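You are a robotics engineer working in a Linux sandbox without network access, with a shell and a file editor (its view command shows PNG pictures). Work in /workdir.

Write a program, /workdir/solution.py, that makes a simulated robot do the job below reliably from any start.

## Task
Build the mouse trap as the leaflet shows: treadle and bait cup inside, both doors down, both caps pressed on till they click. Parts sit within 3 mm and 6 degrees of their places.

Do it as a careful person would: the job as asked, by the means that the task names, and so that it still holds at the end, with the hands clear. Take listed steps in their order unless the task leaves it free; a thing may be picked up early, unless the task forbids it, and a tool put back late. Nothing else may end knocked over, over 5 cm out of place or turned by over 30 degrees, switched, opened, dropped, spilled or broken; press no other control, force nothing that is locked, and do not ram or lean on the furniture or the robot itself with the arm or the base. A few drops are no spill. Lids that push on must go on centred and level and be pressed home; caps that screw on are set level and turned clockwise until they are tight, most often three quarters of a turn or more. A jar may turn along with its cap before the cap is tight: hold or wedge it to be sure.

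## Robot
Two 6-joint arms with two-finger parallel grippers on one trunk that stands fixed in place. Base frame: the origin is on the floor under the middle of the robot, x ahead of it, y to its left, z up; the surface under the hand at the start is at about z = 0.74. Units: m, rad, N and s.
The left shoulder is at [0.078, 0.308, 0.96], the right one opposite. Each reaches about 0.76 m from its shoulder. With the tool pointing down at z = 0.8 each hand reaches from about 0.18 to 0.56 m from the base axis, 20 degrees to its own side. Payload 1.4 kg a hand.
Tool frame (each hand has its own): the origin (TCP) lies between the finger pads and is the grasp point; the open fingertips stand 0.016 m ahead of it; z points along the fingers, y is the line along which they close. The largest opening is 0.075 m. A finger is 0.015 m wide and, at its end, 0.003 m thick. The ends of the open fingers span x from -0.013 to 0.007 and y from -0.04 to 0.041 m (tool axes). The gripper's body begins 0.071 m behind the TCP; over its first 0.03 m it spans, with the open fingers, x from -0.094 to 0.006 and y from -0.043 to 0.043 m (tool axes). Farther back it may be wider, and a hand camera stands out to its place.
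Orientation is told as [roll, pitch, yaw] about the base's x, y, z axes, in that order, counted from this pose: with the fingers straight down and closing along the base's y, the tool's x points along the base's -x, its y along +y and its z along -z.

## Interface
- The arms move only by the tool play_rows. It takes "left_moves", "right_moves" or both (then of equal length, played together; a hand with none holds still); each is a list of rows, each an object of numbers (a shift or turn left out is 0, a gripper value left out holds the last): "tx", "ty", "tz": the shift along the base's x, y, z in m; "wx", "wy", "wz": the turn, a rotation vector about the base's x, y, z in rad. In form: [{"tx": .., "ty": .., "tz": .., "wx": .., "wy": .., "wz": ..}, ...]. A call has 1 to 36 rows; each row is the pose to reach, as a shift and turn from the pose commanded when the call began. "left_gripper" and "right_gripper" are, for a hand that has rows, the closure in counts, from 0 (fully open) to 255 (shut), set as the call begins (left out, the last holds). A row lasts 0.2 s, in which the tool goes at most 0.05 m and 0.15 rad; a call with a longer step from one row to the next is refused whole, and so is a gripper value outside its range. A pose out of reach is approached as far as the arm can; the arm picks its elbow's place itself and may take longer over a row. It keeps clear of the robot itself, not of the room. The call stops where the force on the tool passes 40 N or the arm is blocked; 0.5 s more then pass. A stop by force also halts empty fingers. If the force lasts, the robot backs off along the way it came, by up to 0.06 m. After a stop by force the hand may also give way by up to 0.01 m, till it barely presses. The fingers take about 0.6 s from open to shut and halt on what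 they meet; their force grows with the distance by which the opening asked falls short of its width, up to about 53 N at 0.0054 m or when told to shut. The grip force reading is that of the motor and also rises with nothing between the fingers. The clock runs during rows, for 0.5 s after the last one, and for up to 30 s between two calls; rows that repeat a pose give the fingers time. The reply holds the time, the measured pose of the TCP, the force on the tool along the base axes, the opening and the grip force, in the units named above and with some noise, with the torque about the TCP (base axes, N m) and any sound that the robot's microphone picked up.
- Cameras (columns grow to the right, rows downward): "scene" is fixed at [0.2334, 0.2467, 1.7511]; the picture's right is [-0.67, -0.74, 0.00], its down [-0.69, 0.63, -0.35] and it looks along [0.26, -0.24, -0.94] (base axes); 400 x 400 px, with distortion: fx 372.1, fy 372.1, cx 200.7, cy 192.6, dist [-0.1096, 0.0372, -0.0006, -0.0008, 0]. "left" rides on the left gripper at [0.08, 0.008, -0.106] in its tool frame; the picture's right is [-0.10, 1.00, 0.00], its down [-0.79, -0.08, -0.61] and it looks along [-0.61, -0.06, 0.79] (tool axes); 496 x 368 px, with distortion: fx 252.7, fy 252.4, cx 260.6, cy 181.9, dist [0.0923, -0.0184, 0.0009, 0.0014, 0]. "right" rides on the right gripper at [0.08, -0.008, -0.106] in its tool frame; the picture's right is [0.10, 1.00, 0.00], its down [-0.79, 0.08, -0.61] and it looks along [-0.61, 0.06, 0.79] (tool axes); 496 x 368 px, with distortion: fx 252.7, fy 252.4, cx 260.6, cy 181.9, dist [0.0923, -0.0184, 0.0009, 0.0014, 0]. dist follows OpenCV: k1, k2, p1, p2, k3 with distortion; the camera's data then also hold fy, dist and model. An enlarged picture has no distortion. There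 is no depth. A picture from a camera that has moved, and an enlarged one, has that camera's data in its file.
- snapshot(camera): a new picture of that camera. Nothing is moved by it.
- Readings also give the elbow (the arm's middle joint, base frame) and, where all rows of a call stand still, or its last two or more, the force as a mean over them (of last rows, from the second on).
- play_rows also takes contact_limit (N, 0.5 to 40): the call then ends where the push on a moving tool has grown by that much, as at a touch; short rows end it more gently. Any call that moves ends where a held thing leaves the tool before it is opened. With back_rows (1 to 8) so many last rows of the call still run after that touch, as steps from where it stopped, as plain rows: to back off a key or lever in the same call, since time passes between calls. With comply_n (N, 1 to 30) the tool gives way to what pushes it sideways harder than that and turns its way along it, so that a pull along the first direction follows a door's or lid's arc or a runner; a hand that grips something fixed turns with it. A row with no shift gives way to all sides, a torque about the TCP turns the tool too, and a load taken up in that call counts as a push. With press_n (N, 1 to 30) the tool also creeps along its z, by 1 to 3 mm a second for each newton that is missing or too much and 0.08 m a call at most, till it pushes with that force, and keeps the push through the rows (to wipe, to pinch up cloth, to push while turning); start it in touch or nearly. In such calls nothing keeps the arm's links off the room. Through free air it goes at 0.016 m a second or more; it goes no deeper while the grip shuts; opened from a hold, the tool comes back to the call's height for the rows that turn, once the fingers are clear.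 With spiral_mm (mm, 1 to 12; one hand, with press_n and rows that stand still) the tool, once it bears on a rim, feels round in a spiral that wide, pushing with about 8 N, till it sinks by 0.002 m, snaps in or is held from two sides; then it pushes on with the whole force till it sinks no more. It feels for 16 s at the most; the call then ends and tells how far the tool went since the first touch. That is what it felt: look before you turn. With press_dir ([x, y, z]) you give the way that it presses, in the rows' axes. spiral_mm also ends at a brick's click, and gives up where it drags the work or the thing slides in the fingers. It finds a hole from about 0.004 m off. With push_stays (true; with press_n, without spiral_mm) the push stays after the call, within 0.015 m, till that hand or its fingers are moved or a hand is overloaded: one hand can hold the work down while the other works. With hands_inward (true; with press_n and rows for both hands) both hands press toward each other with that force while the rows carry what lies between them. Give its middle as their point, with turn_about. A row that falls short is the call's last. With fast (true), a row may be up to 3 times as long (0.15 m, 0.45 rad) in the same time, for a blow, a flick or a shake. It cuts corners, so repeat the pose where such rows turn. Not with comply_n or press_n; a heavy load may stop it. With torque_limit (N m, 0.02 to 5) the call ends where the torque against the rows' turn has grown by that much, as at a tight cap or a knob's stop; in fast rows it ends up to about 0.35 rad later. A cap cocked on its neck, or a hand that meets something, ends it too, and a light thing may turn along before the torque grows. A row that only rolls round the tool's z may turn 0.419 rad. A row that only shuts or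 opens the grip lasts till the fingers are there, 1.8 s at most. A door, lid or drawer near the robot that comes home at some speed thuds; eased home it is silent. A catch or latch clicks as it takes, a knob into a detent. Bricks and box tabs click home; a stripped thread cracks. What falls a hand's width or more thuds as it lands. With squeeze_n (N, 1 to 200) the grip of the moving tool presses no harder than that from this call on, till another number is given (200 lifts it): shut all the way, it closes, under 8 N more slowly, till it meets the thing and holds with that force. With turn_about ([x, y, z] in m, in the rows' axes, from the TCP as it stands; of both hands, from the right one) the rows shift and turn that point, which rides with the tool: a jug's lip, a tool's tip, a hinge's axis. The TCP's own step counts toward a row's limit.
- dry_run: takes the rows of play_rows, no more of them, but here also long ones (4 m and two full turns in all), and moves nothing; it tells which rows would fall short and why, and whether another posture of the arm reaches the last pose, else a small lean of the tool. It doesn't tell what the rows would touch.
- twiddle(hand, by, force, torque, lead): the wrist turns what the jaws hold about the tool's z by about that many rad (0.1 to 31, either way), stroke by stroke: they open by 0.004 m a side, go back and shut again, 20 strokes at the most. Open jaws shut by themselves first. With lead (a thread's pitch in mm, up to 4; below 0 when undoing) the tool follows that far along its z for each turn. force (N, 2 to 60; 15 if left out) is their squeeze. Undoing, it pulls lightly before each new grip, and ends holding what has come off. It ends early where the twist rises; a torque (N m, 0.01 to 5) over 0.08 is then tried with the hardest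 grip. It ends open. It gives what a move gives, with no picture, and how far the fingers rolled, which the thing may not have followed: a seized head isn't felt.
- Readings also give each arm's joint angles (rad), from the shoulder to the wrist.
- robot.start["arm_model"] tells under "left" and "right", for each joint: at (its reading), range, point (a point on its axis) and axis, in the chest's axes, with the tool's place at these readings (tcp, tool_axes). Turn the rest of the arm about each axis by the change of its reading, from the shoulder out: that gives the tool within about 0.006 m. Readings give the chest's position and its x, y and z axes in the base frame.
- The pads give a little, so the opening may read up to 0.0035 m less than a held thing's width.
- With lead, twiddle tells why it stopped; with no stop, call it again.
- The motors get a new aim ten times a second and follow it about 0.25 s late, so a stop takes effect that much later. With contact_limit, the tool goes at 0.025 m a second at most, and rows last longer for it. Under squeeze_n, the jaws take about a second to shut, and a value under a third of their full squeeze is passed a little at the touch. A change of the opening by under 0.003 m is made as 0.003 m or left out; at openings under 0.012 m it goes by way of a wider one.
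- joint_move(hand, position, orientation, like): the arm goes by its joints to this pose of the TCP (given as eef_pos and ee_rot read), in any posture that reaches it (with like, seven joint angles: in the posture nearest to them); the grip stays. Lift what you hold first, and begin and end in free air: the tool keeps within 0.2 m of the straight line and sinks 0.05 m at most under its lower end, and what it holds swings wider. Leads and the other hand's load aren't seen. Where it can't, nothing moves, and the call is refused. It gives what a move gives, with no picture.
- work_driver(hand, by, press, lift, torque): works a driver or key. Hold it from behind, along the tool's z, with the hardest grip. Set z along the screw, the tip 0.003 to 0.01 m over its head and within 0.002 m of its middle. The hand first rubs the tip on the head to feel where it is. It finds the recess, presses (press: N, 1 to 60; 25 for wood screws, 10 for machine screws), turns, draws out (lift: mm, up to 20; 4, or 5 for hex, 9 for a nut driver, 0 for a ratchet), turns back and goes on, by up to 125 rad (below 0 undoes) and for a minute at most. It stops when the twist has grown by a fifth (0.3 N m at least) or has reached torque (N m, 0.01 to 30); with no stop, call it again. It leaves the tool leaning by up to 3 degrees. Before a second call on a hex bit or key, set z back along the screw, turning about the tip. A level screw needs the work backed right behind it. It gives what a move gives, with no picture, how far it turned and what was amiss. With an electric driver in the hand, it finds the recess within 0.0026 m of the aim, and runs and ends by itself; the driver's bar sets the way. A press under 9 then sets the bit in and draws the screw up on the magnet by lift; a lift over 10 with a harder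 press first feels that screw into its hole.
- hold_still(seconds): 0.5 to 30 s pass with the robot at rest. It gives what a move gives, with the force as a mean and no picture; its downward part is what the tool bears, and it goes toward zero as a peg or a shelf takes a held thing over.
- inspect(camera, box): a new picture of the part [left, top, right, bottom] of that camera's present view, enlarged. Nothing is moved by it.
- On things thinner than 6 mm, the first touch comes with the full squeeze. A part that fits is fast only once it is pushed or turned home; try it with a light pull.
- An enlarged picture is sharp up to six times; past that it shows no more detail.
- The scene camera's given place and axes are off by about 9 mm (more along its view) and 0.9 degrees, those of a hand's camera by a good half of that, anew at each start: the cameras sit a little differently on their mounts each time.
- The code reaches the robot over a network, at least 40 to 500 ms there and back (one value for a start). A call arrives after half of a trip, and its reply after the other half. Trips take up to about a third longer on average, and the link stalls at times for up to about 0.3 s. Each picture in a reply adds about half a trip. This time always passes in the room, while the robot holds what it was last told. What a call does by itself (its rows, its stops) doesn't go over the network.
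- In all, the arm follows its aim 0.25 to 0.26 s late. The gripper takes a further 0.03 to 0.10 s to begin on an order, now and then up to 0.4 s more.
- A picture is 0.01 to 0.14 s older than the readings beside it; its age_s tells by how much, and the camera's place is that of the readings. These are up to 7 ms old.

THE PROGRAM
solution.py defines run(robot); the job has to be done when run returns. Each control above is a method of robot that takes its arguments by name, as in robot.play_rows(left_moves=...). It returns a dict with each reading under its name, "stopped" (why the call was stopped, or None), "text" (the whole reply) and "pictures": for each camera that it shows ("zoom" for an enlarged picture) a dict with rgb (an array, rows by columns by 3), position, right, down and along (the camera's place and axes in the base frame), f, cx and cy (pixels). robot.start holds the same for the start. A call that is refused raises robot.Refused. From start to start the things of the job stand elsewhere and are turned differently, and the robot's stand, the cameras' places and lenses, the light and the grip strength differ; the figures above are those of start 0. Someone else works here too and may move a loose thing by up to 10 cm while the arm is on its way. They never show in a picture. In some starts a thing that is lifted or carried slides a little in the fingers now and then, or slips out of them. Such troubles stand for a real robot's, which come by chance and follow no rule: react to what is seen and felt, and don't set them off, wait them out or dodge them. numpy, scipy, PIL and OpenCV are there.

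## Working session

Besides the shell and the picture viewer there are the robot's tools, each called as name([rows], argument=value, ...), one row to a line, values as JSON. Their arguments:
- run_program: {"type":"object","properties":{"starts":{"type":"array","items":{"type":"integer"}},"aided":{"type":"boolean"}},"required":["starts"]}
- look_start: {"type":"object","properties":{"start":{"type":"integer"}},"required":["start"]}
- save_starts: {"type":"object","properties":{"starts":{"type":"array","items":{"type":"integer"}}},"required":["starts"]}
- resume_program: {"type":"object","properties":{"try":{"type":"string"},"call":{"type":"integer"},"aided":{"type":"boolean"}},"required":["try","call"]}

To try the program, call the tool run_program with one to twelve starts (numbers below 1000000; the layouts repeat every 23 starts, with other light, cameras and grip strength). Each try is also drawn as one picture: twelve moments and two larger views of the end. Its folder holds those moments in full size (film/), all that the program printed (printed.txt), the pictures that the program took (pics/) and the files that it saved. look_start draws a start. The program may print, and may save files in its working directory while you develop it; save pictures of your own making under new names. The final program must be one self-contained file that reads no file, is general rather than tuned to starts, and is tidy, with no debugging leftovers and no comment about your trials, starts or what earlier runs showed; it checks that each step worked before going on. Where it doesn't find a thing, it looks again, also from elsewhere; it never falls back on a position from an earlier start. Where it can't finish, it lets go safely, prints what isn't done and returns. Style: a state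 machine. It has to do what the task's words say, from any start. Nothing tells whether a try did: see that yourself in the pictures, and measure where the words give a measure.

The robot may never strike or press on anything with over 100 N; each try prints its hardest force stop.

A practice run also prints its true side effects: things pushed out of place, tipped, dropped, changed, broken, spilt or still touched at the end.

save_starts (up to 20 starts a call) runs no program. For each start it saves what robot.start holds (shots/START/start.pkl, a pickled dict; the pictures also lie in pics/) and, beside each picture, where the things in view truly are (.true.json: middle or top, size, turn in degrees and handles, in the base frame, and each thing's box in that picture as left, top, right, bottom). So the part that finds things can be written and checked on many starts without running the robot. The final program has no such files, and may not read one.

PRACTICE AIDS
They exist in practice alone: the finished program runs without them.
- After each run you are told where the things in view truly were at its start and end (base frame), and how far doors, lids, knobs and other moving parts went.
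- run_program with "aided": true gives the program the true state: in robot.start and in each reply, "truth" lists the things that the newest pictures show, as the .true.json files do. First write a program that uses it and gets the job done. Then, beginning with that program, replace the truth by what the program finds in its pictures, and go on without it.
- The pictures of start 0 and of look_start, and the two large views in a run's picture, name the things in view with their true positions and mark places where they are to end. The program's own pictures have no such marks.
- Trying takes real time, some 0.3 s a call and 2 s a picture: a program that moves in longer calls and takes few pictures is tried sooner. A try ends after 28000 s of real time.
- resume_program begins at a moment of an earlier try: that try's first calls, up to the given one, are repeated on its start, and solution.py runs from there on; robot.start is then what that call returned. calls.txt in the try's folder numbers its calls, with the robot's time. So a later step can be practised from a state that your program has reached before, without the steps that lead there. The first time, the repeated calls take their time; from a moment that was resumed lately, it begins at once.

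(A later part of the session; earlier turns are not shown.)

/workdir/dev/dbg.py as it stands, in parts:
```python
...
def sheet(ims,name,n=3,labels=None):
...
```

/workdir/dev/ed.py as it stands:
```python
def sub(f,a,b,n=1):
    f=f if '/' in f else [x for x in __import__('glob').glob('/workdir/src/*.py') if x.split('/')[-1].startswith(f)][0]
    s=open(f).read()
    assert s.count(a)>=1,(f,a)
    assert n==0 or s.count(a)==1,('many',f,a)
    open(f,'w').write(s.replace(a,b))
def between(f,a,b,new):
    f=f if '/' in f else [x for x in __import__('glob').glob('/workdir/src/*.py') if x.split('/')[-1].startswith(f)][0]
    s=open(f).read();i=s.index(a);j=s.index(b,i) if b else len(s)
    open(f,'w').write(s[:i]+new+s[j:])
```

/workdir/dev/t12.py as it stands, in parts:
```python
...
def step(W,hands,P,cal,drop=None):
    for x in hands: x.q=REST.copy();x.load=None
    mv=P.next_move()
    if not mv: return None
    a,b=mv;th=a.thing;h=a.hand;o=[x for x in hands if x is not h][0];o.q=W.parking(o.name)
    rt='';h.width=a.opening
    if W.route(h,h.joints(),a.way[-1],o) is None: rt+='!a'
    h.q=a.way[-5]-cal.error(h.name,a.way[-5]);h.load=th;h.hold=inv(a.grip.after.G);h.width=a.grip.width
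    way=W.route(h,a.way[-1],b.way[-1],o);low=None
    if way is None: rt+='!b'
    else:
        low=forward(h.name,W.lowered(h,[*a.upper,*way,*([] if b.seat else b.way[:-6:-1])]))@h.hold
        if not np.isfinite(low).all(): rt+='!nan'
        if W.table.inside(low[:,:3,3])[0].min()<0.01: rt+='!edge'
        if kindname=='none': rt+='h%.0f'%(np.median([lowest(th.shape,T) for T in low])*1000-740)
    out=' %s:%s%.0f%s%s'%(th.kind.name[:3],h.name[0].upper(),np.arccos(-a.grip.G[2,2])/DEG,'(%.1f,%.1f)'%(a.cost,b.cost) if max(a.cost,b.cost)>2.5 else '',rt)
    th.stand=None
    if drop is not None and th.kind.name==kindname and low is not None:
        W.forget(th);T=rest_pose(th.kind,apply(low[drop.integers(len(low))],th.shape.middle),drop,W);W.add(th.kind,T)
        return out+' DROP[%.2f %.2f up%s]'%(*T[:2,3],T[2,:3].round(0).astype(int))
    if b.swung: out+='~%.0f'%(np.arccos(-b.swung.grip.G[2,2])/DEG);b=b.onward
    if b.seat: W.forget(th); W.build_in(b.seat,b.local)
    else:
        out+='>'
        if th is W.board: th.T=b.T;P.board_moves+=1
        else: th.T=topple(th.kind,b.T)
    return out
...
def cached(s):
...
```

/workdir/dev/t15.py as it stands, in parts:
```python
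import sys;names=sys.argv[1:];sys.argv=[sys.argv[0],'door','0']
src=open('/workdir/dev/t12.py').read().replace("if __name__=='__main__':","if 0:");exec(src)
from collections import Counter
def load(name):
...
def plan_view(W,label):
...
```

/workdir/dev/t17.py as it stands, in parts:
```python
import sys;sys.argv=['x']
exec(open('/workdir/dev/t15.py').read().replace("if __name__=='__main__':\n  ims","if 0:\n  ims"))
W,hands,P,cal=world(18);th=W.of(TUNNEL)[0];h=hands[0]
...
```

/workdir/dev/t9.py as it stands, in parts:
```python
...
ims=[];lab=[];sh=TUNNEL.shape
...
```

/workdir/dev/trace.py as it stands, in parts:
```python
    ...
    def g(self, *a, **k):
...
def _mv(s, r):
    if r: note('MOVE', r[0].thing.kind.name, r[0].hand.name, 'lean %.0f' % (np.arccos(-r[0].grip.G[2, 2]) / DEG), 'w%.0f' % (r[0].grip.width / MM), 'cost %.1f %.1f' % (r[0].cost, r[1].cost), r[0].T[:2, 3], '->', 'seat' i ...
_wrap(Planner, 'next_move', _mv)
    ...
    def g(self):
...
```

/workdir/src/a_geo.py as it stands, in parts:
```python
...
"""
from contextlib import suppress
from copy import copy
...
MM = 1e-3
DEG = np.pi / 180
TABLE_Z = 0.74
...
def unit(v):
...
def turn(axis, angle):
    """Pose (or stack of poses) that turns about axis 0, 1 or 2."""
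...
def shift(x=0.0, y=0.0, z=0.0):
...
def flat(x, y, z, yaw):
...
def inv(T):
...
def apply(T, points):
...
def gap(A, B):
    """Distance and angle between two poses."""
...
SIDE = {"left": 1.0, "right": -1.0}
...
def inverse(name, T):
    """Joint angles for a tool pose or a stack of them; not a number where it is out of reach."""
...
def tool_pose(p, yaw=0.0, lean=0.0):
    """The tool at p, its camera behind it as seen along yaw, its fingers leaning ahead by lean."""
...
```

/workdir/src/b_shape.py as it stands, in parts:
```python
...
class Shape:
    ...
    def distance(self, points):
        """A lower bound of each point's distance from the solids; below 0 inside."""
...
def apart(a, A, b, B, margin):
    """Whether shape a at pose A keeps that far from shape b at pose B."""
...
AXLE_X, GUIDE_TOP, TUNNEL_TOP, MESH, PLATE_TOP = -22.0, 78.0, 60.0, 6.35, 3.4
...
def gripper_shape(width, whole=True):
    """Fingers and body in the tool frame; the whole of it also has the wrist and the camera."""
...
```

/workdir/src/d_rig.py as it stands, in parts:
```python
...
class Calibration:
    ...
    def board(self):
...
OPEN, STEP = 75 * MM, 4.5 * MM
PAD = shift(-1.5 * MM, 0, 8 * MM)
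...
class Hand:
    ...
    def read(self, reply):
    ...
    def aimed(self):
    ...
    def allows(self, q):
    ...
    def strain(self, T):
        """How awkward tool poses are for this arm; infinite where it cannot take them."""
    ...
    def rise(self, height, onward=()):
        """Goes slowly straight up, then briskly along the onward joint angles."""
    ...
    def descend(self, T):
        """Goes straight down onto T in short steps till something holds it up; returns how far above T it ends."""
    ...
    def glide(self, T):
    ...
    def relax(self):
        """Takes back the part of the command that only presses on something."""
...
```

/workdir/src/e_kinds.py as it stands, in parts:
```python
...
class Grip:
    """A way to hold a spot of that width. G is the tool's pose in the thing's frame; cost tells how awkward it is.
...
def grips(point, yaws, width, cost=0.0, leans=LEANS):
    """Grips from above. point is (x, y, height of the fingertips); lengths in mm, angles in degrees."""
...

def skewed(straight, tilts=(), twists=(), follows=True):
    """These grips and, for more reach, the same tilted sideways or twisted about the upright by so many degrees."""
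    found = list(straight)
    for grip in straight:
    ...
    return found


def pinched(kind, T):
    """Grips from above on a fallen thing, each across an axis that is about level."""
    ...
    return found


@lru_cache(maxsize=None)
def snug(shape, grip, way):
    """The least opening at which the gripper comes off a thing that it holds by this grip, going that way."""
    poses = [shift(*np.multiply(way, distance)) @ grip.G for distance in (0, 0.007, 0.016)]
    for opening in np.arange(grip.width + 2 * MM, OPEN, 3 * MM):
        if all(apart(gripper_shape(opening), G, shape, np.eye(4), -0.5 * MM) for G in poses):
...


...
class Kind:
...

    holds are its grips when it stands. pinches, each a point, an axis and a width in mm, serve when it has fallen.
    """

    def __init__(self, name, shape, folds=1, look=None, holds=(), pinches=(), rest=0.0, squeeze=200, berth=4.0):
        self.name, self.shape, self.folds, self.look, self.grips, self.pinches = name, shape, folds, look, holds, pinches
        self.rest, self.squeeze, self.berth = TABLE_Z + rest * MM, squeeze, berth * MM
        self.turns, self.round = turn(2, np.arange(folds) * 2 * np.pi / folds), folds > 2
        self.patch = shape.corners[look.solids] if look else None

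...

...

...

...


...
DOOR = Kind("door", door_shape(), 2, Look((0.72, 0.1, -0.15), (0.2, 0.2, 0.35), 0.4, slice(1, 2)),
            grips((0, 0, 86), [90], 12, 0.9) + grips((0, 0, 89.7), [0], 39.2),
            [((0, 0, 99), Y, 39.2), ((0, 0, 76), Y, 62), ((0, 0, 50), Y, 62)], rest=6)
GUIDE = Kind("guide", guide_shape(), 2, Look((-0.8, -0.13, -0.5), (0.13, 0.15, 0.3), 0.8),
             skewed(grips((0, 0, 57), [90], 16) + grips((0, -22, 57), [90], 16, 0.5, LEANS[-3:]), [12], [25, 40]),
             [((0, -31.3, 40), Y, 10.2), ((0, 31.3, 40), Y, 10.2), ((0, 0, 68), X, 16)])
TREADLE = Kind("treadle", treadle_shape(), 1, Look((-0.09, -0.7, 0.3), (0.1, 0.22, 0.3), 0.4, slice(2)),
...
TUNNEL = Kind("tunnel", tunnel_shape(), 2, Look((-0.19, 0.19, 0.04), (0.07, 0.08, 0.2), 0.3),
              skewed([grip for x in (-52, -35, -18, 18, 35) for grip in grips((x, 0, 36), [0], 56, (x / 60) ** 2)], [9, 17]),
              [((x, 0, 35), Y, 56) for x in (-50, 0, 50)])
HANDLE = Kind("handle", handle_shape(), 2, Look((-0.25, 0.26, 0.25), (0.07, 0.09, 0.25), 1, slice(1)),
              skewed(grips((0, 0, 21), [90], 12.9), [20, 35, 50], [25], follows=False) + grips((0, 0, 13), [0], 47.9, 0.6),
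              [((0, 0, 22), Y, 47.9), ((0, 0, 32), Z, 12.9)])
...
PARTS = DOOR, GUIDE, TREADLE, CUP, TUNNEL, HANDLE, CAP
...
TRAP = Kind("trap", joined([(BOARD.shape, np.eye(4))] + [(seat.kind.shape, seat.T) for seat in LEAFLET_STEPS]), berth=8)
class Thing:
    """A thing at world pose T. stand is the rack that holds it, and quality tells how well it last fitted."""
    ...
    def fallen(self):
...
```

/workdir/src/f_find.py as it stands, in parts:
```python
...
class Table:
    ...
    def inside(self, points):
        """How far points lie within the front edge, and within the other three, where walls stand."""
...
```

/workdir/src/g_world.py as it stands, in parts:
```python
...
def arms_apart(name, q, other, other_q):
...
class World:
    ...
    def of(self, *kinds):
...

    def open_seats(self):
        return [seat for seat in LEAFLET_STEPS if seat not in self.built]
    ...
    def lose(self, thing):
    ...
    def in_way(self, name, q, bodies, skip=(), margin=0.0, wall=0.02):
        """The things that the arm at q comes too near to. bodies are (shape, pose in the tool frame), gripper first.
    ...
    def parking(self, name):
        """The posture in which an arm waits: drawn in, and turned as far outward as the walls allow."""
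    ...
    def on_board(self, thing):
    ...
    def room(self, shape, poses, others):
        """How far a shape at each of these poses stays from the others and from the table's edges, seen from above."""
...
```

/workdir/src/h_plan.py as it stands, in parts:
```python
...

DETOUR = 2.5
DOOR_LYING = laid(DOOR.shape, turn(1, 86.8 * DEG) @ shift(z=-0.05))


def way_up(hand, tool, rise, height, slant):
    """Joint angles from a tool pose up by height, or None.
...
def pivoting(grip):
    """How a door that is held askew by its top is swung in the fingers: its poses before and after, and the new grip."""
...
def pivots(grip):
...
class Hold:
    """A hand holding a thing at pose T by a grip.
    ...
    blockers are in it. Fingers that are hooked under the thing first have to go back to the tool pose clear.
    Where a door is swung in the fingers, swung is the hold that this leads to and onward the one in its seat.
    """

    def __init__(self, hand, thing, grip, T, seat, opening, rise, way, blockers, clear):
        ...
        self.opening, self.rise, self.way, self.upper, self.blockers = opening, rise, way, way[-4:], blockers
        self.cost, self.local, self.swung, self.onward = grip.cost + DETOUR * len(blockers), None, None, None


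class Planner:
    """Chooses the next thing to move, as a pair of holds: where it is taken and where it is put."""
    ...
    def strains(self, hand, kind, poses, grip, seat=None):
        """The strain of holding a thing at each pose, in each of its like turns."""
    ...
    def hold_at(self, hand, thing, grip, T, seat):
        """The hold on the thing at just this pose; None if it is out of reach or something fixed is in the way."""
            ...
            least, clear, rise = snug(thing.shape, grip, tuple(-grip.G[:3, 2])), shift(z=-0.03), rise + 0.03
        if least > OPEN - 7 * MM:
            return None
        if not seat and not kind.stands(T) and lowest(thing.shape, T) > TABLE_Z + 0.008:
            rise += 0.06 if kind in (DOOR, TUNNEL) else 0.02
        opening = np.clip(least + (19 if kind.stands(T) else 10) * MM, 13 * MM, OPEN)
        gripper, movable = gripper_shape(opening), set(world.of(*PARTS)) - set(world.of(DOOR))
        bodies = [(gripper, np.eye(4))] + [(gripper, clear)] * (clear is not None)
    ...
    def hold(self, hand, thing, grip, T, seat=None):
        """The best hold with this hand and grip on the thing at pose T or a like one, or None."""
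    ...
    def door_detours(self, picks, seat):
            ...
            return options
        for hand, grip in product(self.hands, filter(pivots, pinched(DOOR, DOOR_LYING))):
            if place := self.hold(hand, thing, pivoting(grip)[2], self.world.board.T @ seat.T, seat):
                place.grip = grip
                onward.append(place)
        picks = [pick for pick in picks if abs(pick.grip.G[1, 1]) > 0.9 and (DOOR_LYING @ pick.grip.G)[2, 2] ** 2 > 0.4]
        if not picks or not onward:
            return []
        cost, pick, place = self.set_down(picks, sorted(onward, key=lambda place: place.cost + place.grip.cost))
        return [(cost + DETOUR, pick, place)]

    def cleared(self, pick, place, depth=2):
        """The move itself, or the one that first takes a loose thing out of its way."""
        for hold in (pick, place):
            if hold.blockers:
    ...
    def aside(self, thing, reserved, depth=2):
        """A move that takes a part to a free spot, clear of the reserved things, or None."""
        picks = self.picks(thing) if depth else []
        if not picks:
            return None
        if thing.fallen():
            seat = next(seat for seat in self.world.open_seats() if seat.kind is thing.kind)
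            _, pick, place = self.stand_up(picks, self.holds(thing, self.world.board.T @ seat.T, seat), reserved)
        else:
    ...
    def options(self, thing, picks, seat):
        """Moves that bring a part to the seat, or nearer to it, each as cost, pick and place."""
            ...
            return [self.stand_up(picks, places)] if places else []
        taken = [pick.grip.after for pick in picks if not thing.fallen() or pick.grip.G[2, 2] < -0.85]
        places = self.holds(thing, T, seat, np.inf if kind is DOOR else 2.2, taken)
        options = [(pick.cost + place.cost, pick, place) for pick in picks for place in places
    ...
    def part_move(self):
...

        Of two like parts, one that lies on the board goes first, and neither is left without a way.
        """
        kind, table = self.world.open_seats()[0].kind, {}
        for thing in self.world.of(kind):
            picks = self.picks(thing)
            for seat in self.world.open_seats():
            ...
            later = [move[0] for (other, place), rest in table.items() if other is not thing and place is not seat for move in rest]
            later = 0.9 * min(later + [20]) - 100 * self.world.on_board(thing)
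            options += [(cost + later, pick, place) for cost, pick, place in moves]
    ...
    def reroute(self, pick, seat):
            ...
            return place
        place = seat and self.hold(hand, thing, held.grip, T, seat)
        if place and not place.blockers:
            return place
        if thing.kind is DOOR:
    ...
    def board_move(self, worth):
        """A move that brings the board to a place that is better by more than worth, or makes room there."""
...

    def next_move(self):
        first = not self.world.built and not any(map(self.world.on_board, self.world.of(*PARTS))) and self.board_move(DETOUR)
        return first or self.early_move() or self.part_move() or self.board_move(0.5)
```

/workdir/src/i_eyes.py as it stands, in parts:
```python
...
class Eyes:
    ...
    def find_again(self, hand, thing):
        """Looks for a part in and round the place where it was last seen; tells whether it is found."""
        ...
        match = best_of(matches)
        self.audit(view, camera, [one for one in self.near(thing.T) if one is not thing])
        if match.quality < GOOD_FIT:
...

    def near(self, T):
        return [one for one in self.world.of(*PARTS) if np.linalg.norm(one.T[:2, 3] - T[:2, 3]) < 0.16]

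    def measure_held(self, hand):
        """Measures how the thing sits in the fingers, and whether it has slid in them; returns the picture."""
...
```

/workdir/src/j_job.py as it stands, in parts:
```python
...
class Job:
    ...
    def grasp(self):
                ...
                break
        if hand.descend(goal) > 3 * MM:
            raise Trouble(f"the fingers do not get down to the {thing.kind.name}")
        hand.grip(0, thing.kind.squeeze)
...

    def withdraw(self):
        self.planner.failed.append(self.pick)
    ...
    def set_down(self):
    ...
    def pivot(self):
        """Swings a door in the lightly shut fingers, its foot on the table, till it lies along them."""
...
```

View /workdir/dev/o.png

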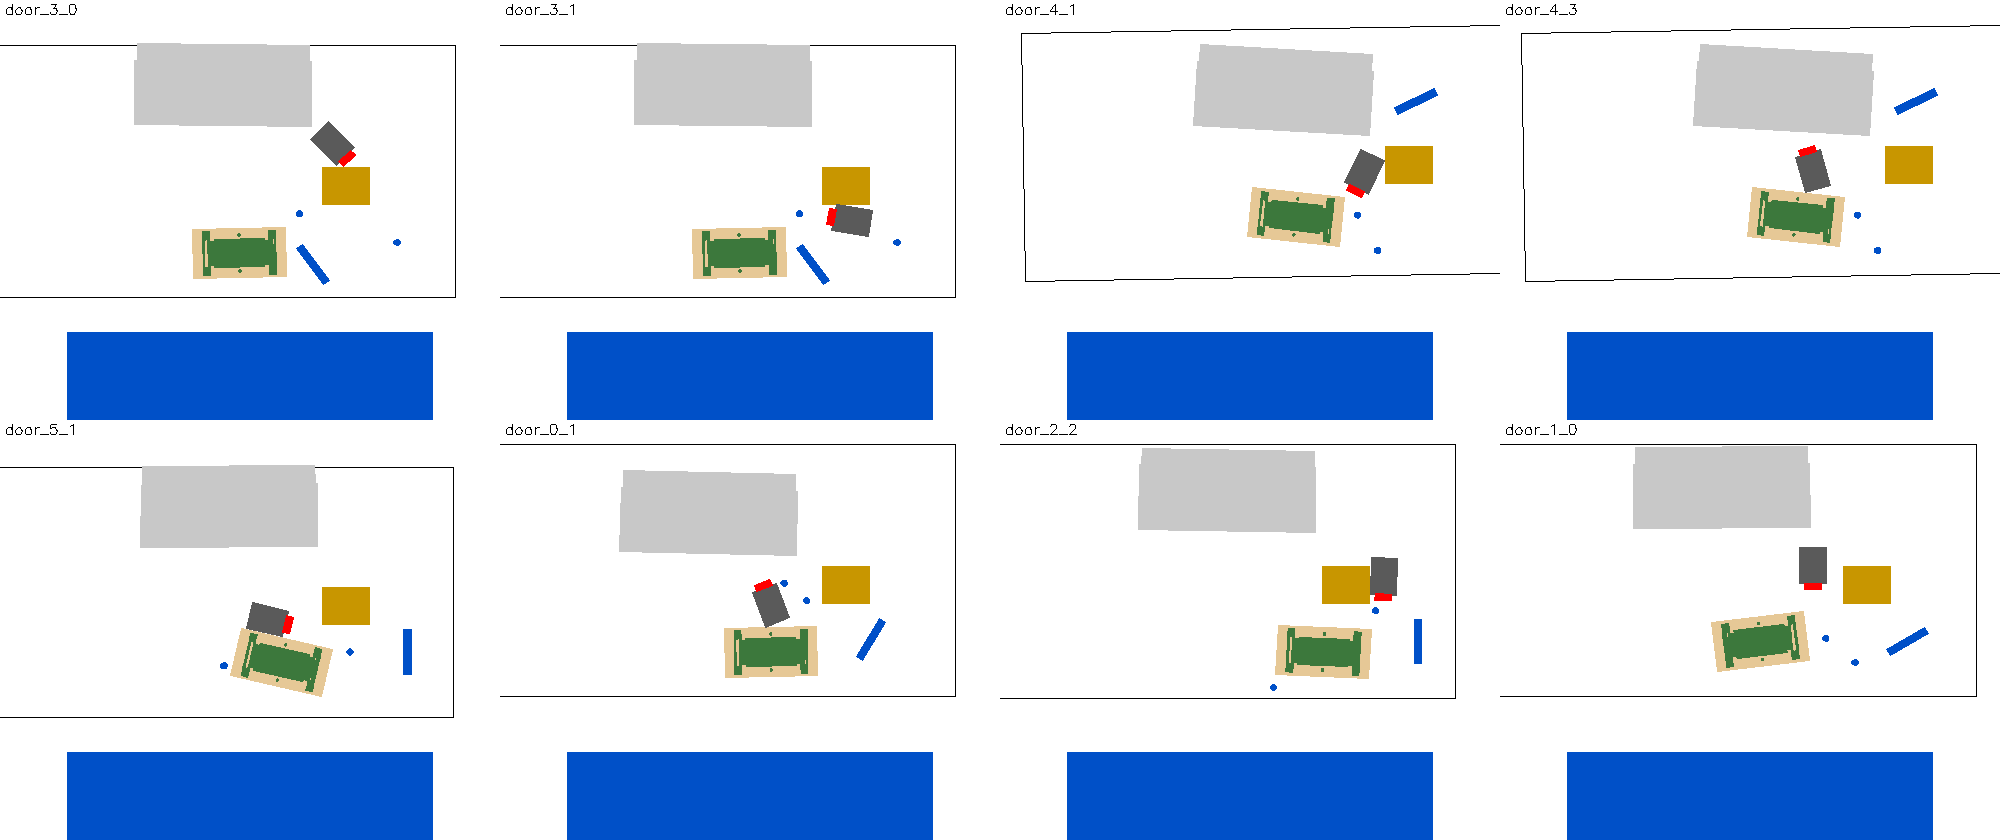

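```bash
cd /workdir/dev; cat > p.py <<'E'
from ed import *
# ---- kinds
between('e_','def skewed(','def pinched(','''def skewed(straight, tilts=(), twists=(), follows=1.0):
    """These grips and, for more reach, the same tilted sideways or twisted about the upright by so many degrees.

    The closing fingers take the thing along by all of a twist, and by the share follows of a tilt.
    """
    found = list(straight)
    for grip in straight:
        frame = flat(*(grip.G @ PAD)[:3, 3], np.arctan2(-grip.G[0, 1], grip.G[1, 1]))
        for (axis, angle), sign in product([(0, tilt) for tilt in tilts] + [(2, twist) for twist in twists], (-1, 1)):
            G, left = (frame @ turn(axis, share * sign * angle * DEG) @ inv(frame) @ grip.G for share in (1, 1 - follows))
            after = grip if axis or follows == 1 else Grip(left, grip.width + 3 * MM) if follows else None
            found.append(Grip(G, grip.width, grip.cost + 0.8 + angle / 30, after))
    return found


''')
sub('e_','''@lru_cache(maxsize=None)
def snug(''','''def touches(kind, T):
    """Grips of no width: the shut fingertips, set on top of a thing to drag it."""
    found, fingers = [], np.vstack(gripper_shape(0).corners[:8])
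    for top in (apply(T, np.array(top) * MM) for top in kind.tops):
        if kind.shape.distance(apply(inv(T), [top + 4 * MM * Z]))[0] > 2.5 * MM:
            for yaw, lean, roll in product(range(-120, 121, 20), (0, 20, 40, 55, 66), (-85, -45, 0, 45, 85)):
                tool = tool_pose((0, 0, 0), yaw * DEG, lean * DEG) @ turn(2, roll * DEG)
                tip = min(apply(tool, fingers), key=lambda corner: corner[2])
                if (lean or not roll) and lean - abs(roll) / 3 < 42:
                    found.append(Grip(inv(T) @ shift(*(top - tip)) @ tool, 0, lean / 60 + abs(roll) / 150))
    return found


@lru_cache(maxsize=None)
def snug(''')
sub('e_','''serve when it has fallen.
    """

    def __init__(self, name, shape, folds=1, look=None, holds=(), pinches=(), rest=0.0, squeeze=200, berth=4.0):
        self.name, self.shape, self.folds, self.look, self.grips, self.pinches = name, shape, folds, look, holds, pinches
''','''serve when it has fallen.
    tops are flat spots by which it can be dragged.
    """

    def __init__(self, name, shape, folds=1, look=None, holds=(), pinches=(), tops=(), rest=0.0, squeeze=200, berth=4.0):
        self.name, self.shape, self.folds, self.look = name, shape, folds, look
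        self.grips, self.pinches, self.tops = holds, pinches, tops
''')
sub('e_','((0, 0, 50), Y, 62)], rest=6)','((0, 0, 50), Y, 62)],\n            list(product((-1, 1), (-18, 18), (15, 65))), rest=6)')
sub('e_','((0, 0, 68), X, 16)])','((0, 0, 68), X, 16)],\n             list(product((-8, 8), (-22, 22), [68])))')
sub('e_','''for grip in grips((x, 0, 36), [0], 56, (x / 60) ** 2)], [9, 17]),
              [((x, 0, 35), Y, 56) for x in (-50, 0, 50)])''','''for grip in grips((x, 0, 36), [0], 56, (x / 60) ** 2)],
                     [9, 17], follows=0.5),
              [((x, 0, 35), Y, 56) for x in (-50, 0, 50)], list(product((-40, 40), (-17, 17), [TUNNEL_TOP])))''')
sub('e_','[25], follows=False)','[25], follows=0)')
# ---- planner
sub('a_','from contextlib','from collections import deque\nfrom contextlib')
sub('h_','''    Where a door is swung in the fingers, swung is the hold that this leads to and onward the one in its seat.
''','''    Where a door is swung in the fingers, swung is the hold that this leads to and onward the one in its seat.
    Where the thing is dragged here, track lists the shifts on its way.
''')
sub('h_','''        self.cost, self.local, self.swung, self.onward = grip.cost + DETOUR * len(blockers), None, None, None
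''','''        self.cost = grip.cost + DETOUR * len(blockers)
        self.local = self.swung = self.onward = self.track = None
''')
sub('h_','''        if least > OPEN - 7 * MM:
            return None
''','''        if least > (OPEN - 7 * MM if grip.width else MM):
            return None
''')
sub('h_','13 * MM, OPEN)\n','13 * MM, OPEN) if grip.width else 0\n')
sub('h_','''    def cleared(self''','''    def tracks(self, pick):
        """Yields the cells of a grid to which this hold can drag its thing, the nearest first, each with the way there."""
        world, hand, thing, tool = self.world, pick.hand, pick.thing, pick.T @ pick.grip.G
        tip = min(apply(tool, np.vstack(gripper_shape(0).corners[:8])), key=lambda corner: corner[2])
        steps = [step for step in sorted(product((-1, 0, 1), repeat=2), key=np.linalg.norm)[1:] if thing.fallen() or (
            np.abs(apply(inv(pick.T), tip + np.r_[unit(step), 0] * (tip[2] - TABLE_Z))[:2]) < thing.shape.high[:2]).all()]
        bodies, other = [(gripper_shape(0), np.eye(4))], next(name for name in SIDE if name != hand.name)
        parked, ways, queue = world.parking(other), {(0, 0): []}, deque([(0, 0)])
        while queue:
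            last = queue.popleft()
            for cell in ((last[0] + dx, last[1] + dy) for dx, dy in steps):
                if cell not in ways and np.abs(cell).max() <= DRAG_CELLS:
                    moved = shift(*np.multiply(cell, DRAG_STEP))
                    ways[cell], q, T = ways[last] + [moved], inverse(hand.name, moved @ tool), moved @ pick.T
                    margin = min(2 * len(ways[cell]) - 3, 5) * MM
                    if (hand.allows(q) and np.min(world.table.inside(apply(T, thing.shape.hull))) > 2 * margin
                            and all(apart(thing.shape, T, one.shape, one.T, margin) for one in world.things if one is not thing)
                            and not world.in_way(hand.name, q, bodies, [thing], -MM) and arms_apart(hand.name, q, other, parked)):
                        queue.append(cell)
                        yield cell, ways[cell]

    def drag(self, thing):
        """Like set_down, for a thing that no grip can take: it is drawn along the table to where one can."""
        kind, span = thing.kind, range(-DRAG_CELLS, DRAG_CELLS + 1)
        poses = np.array([shift(x * DRAG_STEP, y * DRAG_STEP) for x in span for y in span]) @ thing.T
        takers = [(hand, grip) for hand in self.hands for grip in (pinched(kind, thing.T) if thing.fallen() else kind.grips)
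                  if grip.cost < 1]
        ease = np.array([self.strains(hand, kind, poses, grip).min(1) + grip.cost for hand, grip in takers])
        roomy = self.world.room(kind.shape, poses, [one for one in self.world.things if one is not thing]) > 0.015

        @lru_cache(maxsize=None)
        def takeable(n):
            holds = (self.hold(takers[k][0], thing, takers[k][1], poses[n]) for k in np.argsort(ease[:, n])[:6] if ease[k, n] < 1.5)
            return roomy[n] and any(hold and not hold.blockers and hold.cost < 2 for hold in holds)

        tries = sorted(((hand.strain(thing.T @ grip.G) + grip.cost, hand, grip) for grip in touches(kind, thing.T)
                        for hand in self.hands), key=lambda one: one[0])
        picks = (self.hold(hand, thing, grip, thing.T) for cost, hand, grip in tries if np.isfinite(cost))
        for pick in islice((pick for pick in picks if pick and not pick.blockers and gap(pick.T, thing.T)[1] < 1), 14):
            for (x, y), track in self.tracks(pick):
                n = span.index(x) * len(span) + span.index(y)
                if len(track) > 1 and takeable(n) and (place := self.hold_at(pick.hand, thing, pick.grip, poses[n], None)):
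                    place.track = track
                    return pick.cost + 2 * DETOUR, pick, place
        return np.inf, None, None

    def cleared(self''')
sub('h_','DETOUR = 2.5\n','DETOUR = 2.5\nDRAG_STEP, DRAG_CELLS = 0.02, 14\n')
sub('h_','''        taken = [pick.grip.after for pick in picks if not thing.fallen() or pick.grip.G[2, 2] < -0.85]
''','''        taken = [pick.grip for pick in picks if thing.fallen() and pick.grip.G[2, 2] < -0.85]
''')
sub('h_','''            picks = self.picks(thing)
            for seat in self.world.open_seats():
                if seat.kind is kind:
                    table[thing, seat] = [option for option in self.options(thing, picks, seat) if option[1]]
''','''            picks = self.picks(thing)
            moves = {seat: [option for option in self.options(thing, picks, seat) if option[1]] for seat in seats}
            if not any(moves.values()) and kind.tops and not thing.stand and (drag := self.drag(thing))[1]:
                moves = {seat: [drag] for seat in seats}
            table.update({(thing, seat): moves[seat] for seat in seats})
''')
sub('h_','''        kind, table = self.world.open_seats()[0].kind, {}
''','''        kind, table = self.world.open_seats()[0].kind, {}
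        seats = [seat for seat in self.world.open_seats() if seat.kind is kind]
''')
sub('h_','- 100 * self.world.on_board(thing)','- 100 * self.world.on_board(thing) - 3 * thing.fallen()')
sub('h_','one that lies on the board goes first','one that has fallen or lies on the board goes first')
sub('h_','''        place = seat and self.hold(hand, thing, held.grip, T, seat)
        if place and not place.blockers:
''','''        place = seat and self.hold(hand, thing, held.grip, T, seat)
        if place and not place.blockers and (thing.kind is not TUNNEL or abs(held.grip.G[2, 1]) < 0.06):
''')
# ---- job
sub('j_','''        if hand.descend(goal) > 3 * MM:
''','''        if self.place.track:
            hand.descend(shift(z=-0.01) @ goal)
            return self.drag
        if hand.descend(goal) > 3 * MM:
''')
sub('j_','''    def withdraw(self):''','''    def drag(self):
        """Draws a thing along the table under the shut fingertips, which keep a light push on it."""
        place, hand, thing = self.place, self.place.hand, self.place.thing
        start, origin = hand.aimed(), thing.T
        for moved in place.track:
            hand.glide(shift(z=(hand.tool() - start)[2, 3] - 4 * MM) @ moved @ start)
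            thing.T = moved @ origin
        hand.relax()
        hand.rise(place.rise, place.upper)
        self.planner.failed.append(self.pick)
        if not self.eyes.find_again(hand, thing):
            self.world.lose(thing)
        return self.plan

    def withdraw(self):''')
sub('/workdir/dev/t12.py','''    a,b=mv;th=a.thing''','''    a,b=mv
    if b.track:
        out=' DRAG:%s%.0f/%d%s'%(a.hand.name[0],np.arccos(-(a.T@a.grip.G)[2,2])/DEG,len(b.track),b.track[-1][:2,3].round(2));a.thing.T=b.T;return out
    th=a.thing''')
E
python p.py; sed -i 's/    th=a.thing;h=a.hand/    th=a.thing;h=a.hand/' t12.py; cat > t18.py <<'E'
import sys;_n=sys.argv[1:]
exec(open('/workdir/dev/t15.py').read().replace("if __name__=='__main__':\n  ims","if 0:\n  ims"))
kindname='x'
for name in _n:
    W,hands,P,cal=load(name);kind=W.open_seats()[0].kind;out='';t0=time.time()
    for n in range(8):
        if not W.open_seats() or W.open_seats()[0].kind is not kind: break
        r=step(W,hands,P,cal)
        out+=r or ' STUCK'
        if not r: break
    print(name,'%.0fs'%(time.time()-t0),out,flush=True)
E
(python t12.py none 0 18 > a.txt 2>&1 &) ; timeout 560 python t18.py door_3_0 door_3_1 door_4_1 door_4_3 door_5_1 door_0_1 door_2_2 door_1_0; cat a.txt
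```

```text
door_3_0 34s  DRAG:r20/4[ 0.02 -0.08] doo:R63> doo:L38~6
door_3_1 20s  DRAG:r0/2[-0.04  0.  ] doo:L44~0
door_4_1 7s  STUCK
door_4_3 77s  DRAG:r0/6[-0.02 -0.12] doo:R111> doo:R111> doo:R99> doo:R99> doo:R99> doo:R99> doo:R99>
door_5_1 43s  DRAG:r0/2[ 0.02 -0.04] doo:R51> doo:L51~7
door_0_1 18s  STUCK
door_2_2 18s  DRAG:r20/2[ 0.   -0.04] doo:R38~6
door_1_0 6s  doo:R44~0
18 48s  cap:R12h31> boa:R30h60> tre:R0h51 cup:R12h36 gui:L36h44 gui:L46h20 STUCK
```

```bash
cd /workdir/dev; cat > t19.py <<'E'
import sys;_n=sys.argv[1:]
exec(open('/workdir/dev/t15.py').read().replace("if __name__=='__main__':\n  ims","if 0:\n  ims"))
kindname='x';ims=[]
_tr=Planner.tracks
def tr(s,pick):
    cells=[]
    for c,w in _tr(s,pick): cells.append(c);yield c,w
    t=pick.T@pick.grip.G
    print('  track',pick.hand.name,'lean %.0f'%(np.arccos(-t[2,2])/DEG),'cam',t[:2,0].round(1),len(cells),cells and (np.min(cells,0),np.max(cells,0)))
Planner.tracks=tr
for name in ('door_4_1','door_0_1'):
    W,hands,P,cal=load(name);print(name);print(step(W,hands,P,cal))
W,hands,P,cal=load('door_4_3')
for k in range(2): print(step(W,hands,P,cal));ims.append(plan_view(W,'4_3'))
th=W.of(DOOR)[0];seat=W.open_seats()[0]
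for p in P.picks(th):
    print(p.hand.name,round(np.arccos(-p.grip.G[2,2])/DEG),p.grip.width,pivots(p.grip),p.blockers and 'blk',pivots(p.grip) and bool(P.hold(p.hand,th,pivoting(p.grip)[2],W.board.T@seat.T,seat)),pivots(p.grip) and P.pivot(p,seat)[0])
kindname='tunnel';W,hands,P,cal=cached(18);ims.append(plan_view(W,'18'));print(step(W,hands,P,cal));th=W.of(TUNNEL)[0]
print(sorted(float(h.strain(th.T@g.G)) for g in touches(TUNNEL,th.T) for h in hands)[:20])
sheet(ims,'/workdir/dev/o.png',3)
E
python t19.py
```

```text
door_4_1
  track right lean 0 cam [-0.2 -1. ] 8 (array([0, 0]), array([1, 6]))
  track right lean 0 cam [-0.5 -0.9] 7 (array([-1,  0]), array([1, 4]))
  track right lean 0 cam [-0.2 -1. ] 5 (array([-1,  0]), array([1, 2]))
  track right lean 0 cam [ 0.2 -1. ] 6 (array([0, 0]), array([1, 4]))
  track right lean 0 cam [0.2 1. ] 9 (array([-1,  0]), array([1, 6]))
  track right lean 20 cam [-0.9 -0. ] 6 (array([-1,  0]), array([1, 3]))
  track right lean 20 cam [-0.9 -0. ] 7 (array([-1,  0]), array([1, 4]))
  track right lean 20 cam [-0.9 -0. ] 4 (array([-1,  0]), array([1, 1]))
  track right lean 20 cam [-0.9 -0.3] 6 (array([-1,  0]), array([1, 3]))
  track right lean 20 cam [-0.9 -0.3] 8 (array([-1,  0]), array([1, 5]))
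  track right lean 20 cam [-0.9  0.3] 4 (array([-1,  0]), array([1, 1]))
  track right lean 20 cam [-0.9 -0.3] 9 (array([-1,  0]), array([1, 6]))
  track right lean 20 cam [-0.9  0.3] 4 (array([-1,  0]), array([1, 1]))
  track right lean 20 cam [-0.7 -0.6] 8 (array([-1,  0]), array([1, 5]))
None
door_0_1
  track right lean 0 cam [-0.5  0.9] 4 (array([ 0, -1]), array([1, 1]))
  track right lean 20 cam [-0.9 -0. ] 10 (array([ 0, -1]), array([2, 3]))
  track right lean 20 cam [-0.5 -0.8] 8 (array([ 1, -1]), array([2, 5]))
  track right lean 20 cam [-0.9  0.3] 5 (array([ 0, -1]), array([2, 1]))
  track right lean 0 cam [-0.8  0.6] 2 (array([ 0, -1]), array([1, 1]))
  track right lean 0 cam [-0.2  1. ] 4 (array([ 1, -1]), array([1, 2]))
  track right lean 20 cam [ 0.2 -0.9] 5 (array([ 1, -1]), array([1, 3]))
  track right lean 0 cam [-0.8  0.6] 1 (array([ 1, -1]), array([ 1, -1]))
  track right lean 20 cam [-1.   0.1] 10 (array([ 0, -1]), array([2, 3]))
  track right lean 20 cam [-1.   0.1] 12 (array([0, 0]), array([2, 5]))
  track right lean 20 cam [-0.9 -0.2] 7 (array([0, 1]), array([2, 3]))
  track right lean 20 cam [-0.9 -0. ] 1 (array([0, 1]), array([0, 1]))
  track right lean 20 cam [-0.9 -0.3] 3 (array([ 0, -1]), array([1, 1]))
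  track right lean 20 cam [-0.1 -1. ] 5 (array([0, 0]), array([1, 2]))
None
 DRAG:r0/6[-0.02 -0.12]
 doo:R111>
right 63 0.062 False [] False False
right 75 0.062 False [] False False
right 92 0.062 False [] False False
right 75 0.062 False [] False False
right 56 0.062 False [] False False
right 63 0.062 False [] False False
right 56 0.062 False [] False False
right 111 0.039200000000000006 False [] False False
right 118 0.039200000000000006 False [] False False
right 123 0.039200000000000006 False [] False False
right 111 0.062 False [] False False
right 99 0.039200000000000006 False [] False False
right 111 0.062 False [] False False
right 51 0.062 False [] False False
right 118 0.062 False [] False False
right 99 0.062 False [] False False
right 51 0.062 False [] False False
right 123 0.062 False [] False False
right 92 0.062 False [] False False
right 99 0.062 False [] False False
right 111 0.062 False [] False False
right 123 0.062 False [] False False
right 82 0.039200000000000006 False [] False False
right 82 0.062 False [] False False
right 82 0.062 False [] False False
right 136 0.039200000000000006 False [] False False
right 130 0.062 False [] False False
right 63 0.039200000000000006 True [] True inf
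right 130 0.039200000000000006 False [] False False
right 92 0.039200000000000006 False [] False False
right 75 0.039200000000000006 False [] False False
right 111 0.039200000000000006 False [] False False
right 123 0.039200000000000006 False [] False False
right 118 0.062 False blk False False
right 123 0.062 False blk False False
right 136 0.062 False blk False False
None
[0.1547320689232014, 0.1671973508949839, 0.24265815665353618, 0.26950486094224213, 0.2825244430637424, 0.2964481832332909, 0.3122896085009179, 0.33165893835407545, 0.36216962725211815, 0.4239668364449695, 0.43509077944821484, 0.46327871963533235, 0.4847600945027276, 0.49881432976605444, 0.5001321328434967, 0.5524754518159546, 0.6591593249950123, 0.6800415194345434, 0.71339105815665, 0.7251015455501217]
```

View /workdir/dev/o.png

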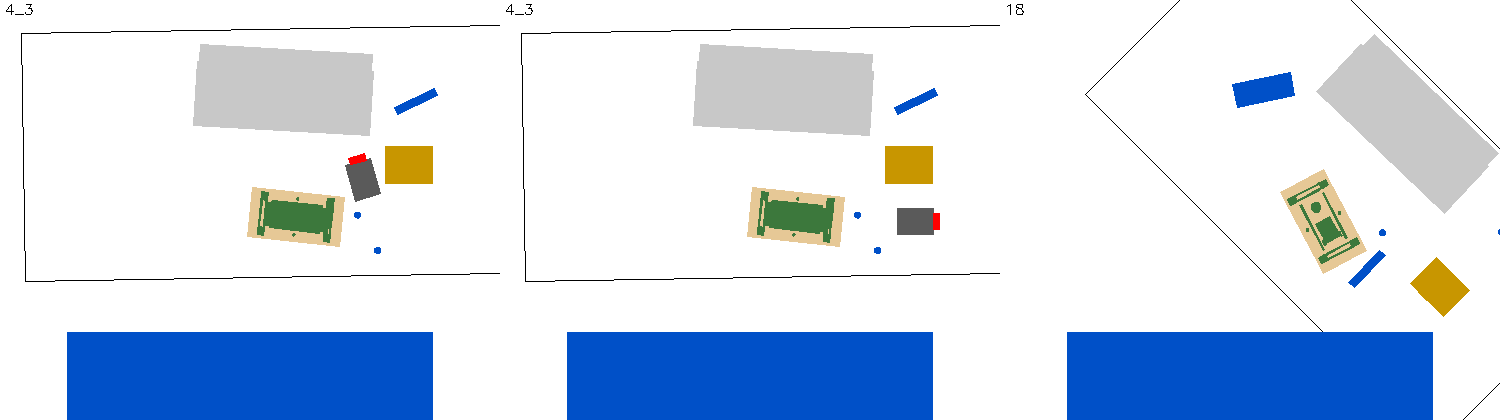

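```bash
cd /workdir/dev; cat > t19.py <<'E'
import sys;_n=sys.argv[1:]
exec(open('/workdir/dev/t15.py').read().replace("if __name__=='__main__':\n  ims","if 0:\n  ims"))
kindname='tunnel';W,hands,P,cal=cached(18);th=W.of(TUNNEL)[0]
for c,h,g in sorted(((float(h.strain(th.T@g.G)),h,g) for g in touches(TUNNEL,th.T) for h in hands),key=lambda o:o[0])[:24]:
    t=th.T@g.G;w=way_up(h,t,0.025,0.11,0.7)
    print('%.2f'%c,h.name,'lean %.0f'%(np.arccos(-t[2,2])/DEG),t[:3,0].round(1),g.G[:3,3].round(3),snug(th.shape,g,(0,0,1)),w is not None,w is not None and [[x.kind.name for x in W.in_way(h.name,q,[(gripper_shape(0),np.eye(4))],[th],0)] for q in w[::3]])
E
python t19.py
```

```text
0.15 right lean 66 [ 0.3 -0.9 -0.1] [-0.036  0.031  0.07 ] 0.057 True [[], [], []]
0.17 right lean 66 [-0.4  0.9 -0.1] [-0.048  0.029  0.07 ] 0.069 True [[], [], []]
0.24 left lean 66 [-0.4 -0.9 -0.1] [0.052 0.025 0.07 ] inf True [[], [], []]
0.27 right lean 66 [-0.4  0.9 -0.1] [0.032 0.029 0.07 ] 0.069 True [[], [], []]
0.28 right lean 66 [-0.   1.  -0.1] [-0.044  0.032  0.07 ] 0.057 True [[], [], []]
0.30 left lean 66 [ 0.6  0.8 -0.1] [0.047 0.03  0.07 ] 0.069 True [[], [], []]
0.31 right lean 66 [ 0.6 -0.8 -0.1] [0.039 0.032 0.07 ] 0.057 True [[], [], []]
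0.33 right lean 66 [ 0.6 -0.8 -0.1] [-0.041  0.032  0.07 ] 0.057 True [[], [], []]
0.36 left lean 66 [ 0.3  0.9 -0.1] [0.042 0.032 0.07 ] 0.057 True [[], [], []]
0.42 right lean 66 [ 0.3 -0.9 -0.1] [0.044 0.031 0.07 ] 0.057 True [[], [], []]
0.44 right lean 55 [ 0.3 -1.  -0.1] [-0.036  0.029  0.072] 0.042 True [[], [], []]
0.46 left lean 66 [-0.  -1.  -0.1] [0.049 0.029 0.07 ] inf True [[], [], []]
0.48 right lean 55 [-0.   1.  -0.1] [-0.044  0.029  0.072] 0.042 True [[], [], []]
0.50 right lean 55 [-0.4  0.9 -0.1] [-0.048  0.027  0.072] 0.051000000000000004 True [[], [], []]
0.50 right lean 66 [-0.   1.  -0.1] [0.036 0.032 0.07 ] 0.057 True [[], [], []]
0.55 right lean 55 [ 0.6 -0.8 -0.1] [-0.04   0.03   0.072] 0.045 True [[], [], []]
0.66 right lean 66 [-0.   1.  -0.1] [-0.044 -0.002  0.07 ] inf True [[], [], []]
0.68 left lean 55 [ 0.6  0.8 -0.1] [0.045 0.029 0.072] 0.054 True [[], [], []]
0.71 left lean 55 [-0.4 -0.9 -0.1] [0.051 0.024 0.072] inf True [[], [], []]
0.73 right lean 66 [ 0.3 -0.9 -0.1] [-0.036 -0.003  0.07 ] inf True [[], [], []]
0.74 right lean 66 [ 0.6 -0.8 -0.1] [-0.041 -0.002  0.07 ] inf True [['leaflet'], [], []]
0.75 right lean 55 [ 0.6 -0.8 -0.1] [0.04  0.03  0.072] 0.045 True [[], [], []]
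0.77 right lean 66 [-0.  -1.  -0.1] [-0.031  0.029  0.07 ] inf True [[], [], []]
0.79 right lean 55 [-0.4  0.9 -0.1] [0.032 0.027 0.072] 0.051000000000000004 True [[], [], []]
```

```bash
cd /workdir/dev; cat > p.py <<'E'
from ed import *
sub('e_','in np.arange(grip.width + 2 * MM, OPEN, 3 * MM):','in np.arange(grip.width + 2 * MM, OPEN, 3 * MM) if grip.width else [0]:')
sub('h_','if least > (OPEN - 7 * MM if grip.width else MM):','if least > OPEN - 7 * MM:')
sub('h_','0.02, 14','0.02, 20')
sub('h_','gap(pick.T, thing.T)[1] < 1), 14)','gap(pick.T, thing.T)[1] < 1), 120)')
between('h_','''        for hand, grip in product(self.hands, filter(pivots''','''    def tracks''','''        for hand, grip in product(self.hands, filter(pivots, pinched(DOOR, DOOR_LYING))):
            again = Hold(hand, thing, grip, DOOR_LYING, None, 0, 0, [], [], None)
            cost, _, place = self.pivot(again, seat)
            if place:
                again.cost += place.onward.cost
                onward.append(again)
        picks = [pick for pick in picks if abs(pick.grip.G[1, 1]) > 0.9 and (DOOR_LYING @ pick.grip.G)[2, 2] ** 2 > 0.4]
        if not picks or not onward:
            return []
        cost, pick, place = self.set_down(picks, sorted(onward, key=lambda hold: hold.cost))
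        return [(cost + DETOUR, pick, place)]

''')
sub('h_','cost, _, place = self.pivot(again, seat)\n            if place:','if place := self.pivot(again, seat)[2]:')
sub('h_','''    def next_move(self):''','''    def room_move(self):
        """A move that takes a loose part away from the neighbourhood of one that is shut in."""
        world, kind = self.world, self.world.open_seats()[0].kind
        moves = (self.aside(other, [Thing(TRAP, flat(*thing.T[:2, 3], TABLE_Z, yaw)) for yaw in (0, 1, 2)])
                 for thing in world.of(kind) for other in world.near(thing.T) if other.kind not in (kind, DOOR))
        return next(filter(None, moves), None)

    def next_move(self):''')
sub('h_','or self.board_move(0.5)','or self.board_move(0.5) or self.room_move()')
sub('i_','''    def near(self, T):
        return [one for one in self.world.of(*PARTS) if np.linalg.norm(one.T[:2, 3] - T[:2, 3]) < 0.16]

''','')
sub('i_','self.near(thing.T)','world.near(thing.T)')
sub('g_','''    def open_seats''','''    def near(self, T):
        return [part for part in self.of(*PARTS) if np.linalg.norm(part.T[:2, 3] - T[:2, 3]) < 0.16]

    def open_seats''')
sub('/workdir/dev/t12.py',"len(b.track),b.track[-1][:2,3].round(2))","len(b.track),b.track[-1][:2,3].round(2))+'r%.0f'%(np.arcsin((a.T@a.grip.G)[2,1])/DEG)")
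E
python p.py; (python t12.py none 0 18 > a.txt 2>&1 &) ; timeout 560 python t18.py door_4_1 door_4_3 door_0_1 door_3_0; cat a.txt
```

```text
door_4_1 139s  DRAG:r40/15[0.02 0.3 ]r-27 DRAG:l40/2[-0.04  0.02]r-0 DRAG:l20/2[-0.04  0.02]r-0 DRAG:l0/2[-0.04  0.  ]r0 DRAG:l0/2[-0.04  0.  ]r-0 DRAG:l0/2[0.   0.04]r0 DRAG:l0/2[ 0.   -0.04]r-0 DRAG:l0/2[0.   0.04]r0
door_4_3 133s  DRAG:r0/6[-0.02 -0.12]r0 DRAG:r40/17[0.02 0.34]r0 DRAG:l20/2[-0.04  0.  ]r-0 DRAG:l0/2[-0.04  0.  ]r-0 DRAG:l0/2[-0.04  0.  ]r-0 DRAG:l0/2[-0.04  0.  ]r0 DRAG:l0/2[0.   0.04]r0 DRAG:l0/2[ 0.   -0.04]r-0
door_0_1 87s  DRAG:l40/7[0.02 0.14]r-0 doo:L123> doo:L56~12
door_3_0 48s  DRAG:r20/4[ 0.02 -0.08]r0 doo:R63> doo:L38~6
18 50s  cap:R12h31> boa:R30h60> tre:R0h51 cup:R12h36 gui:L36h44 gui:L46h20 STUCK
```

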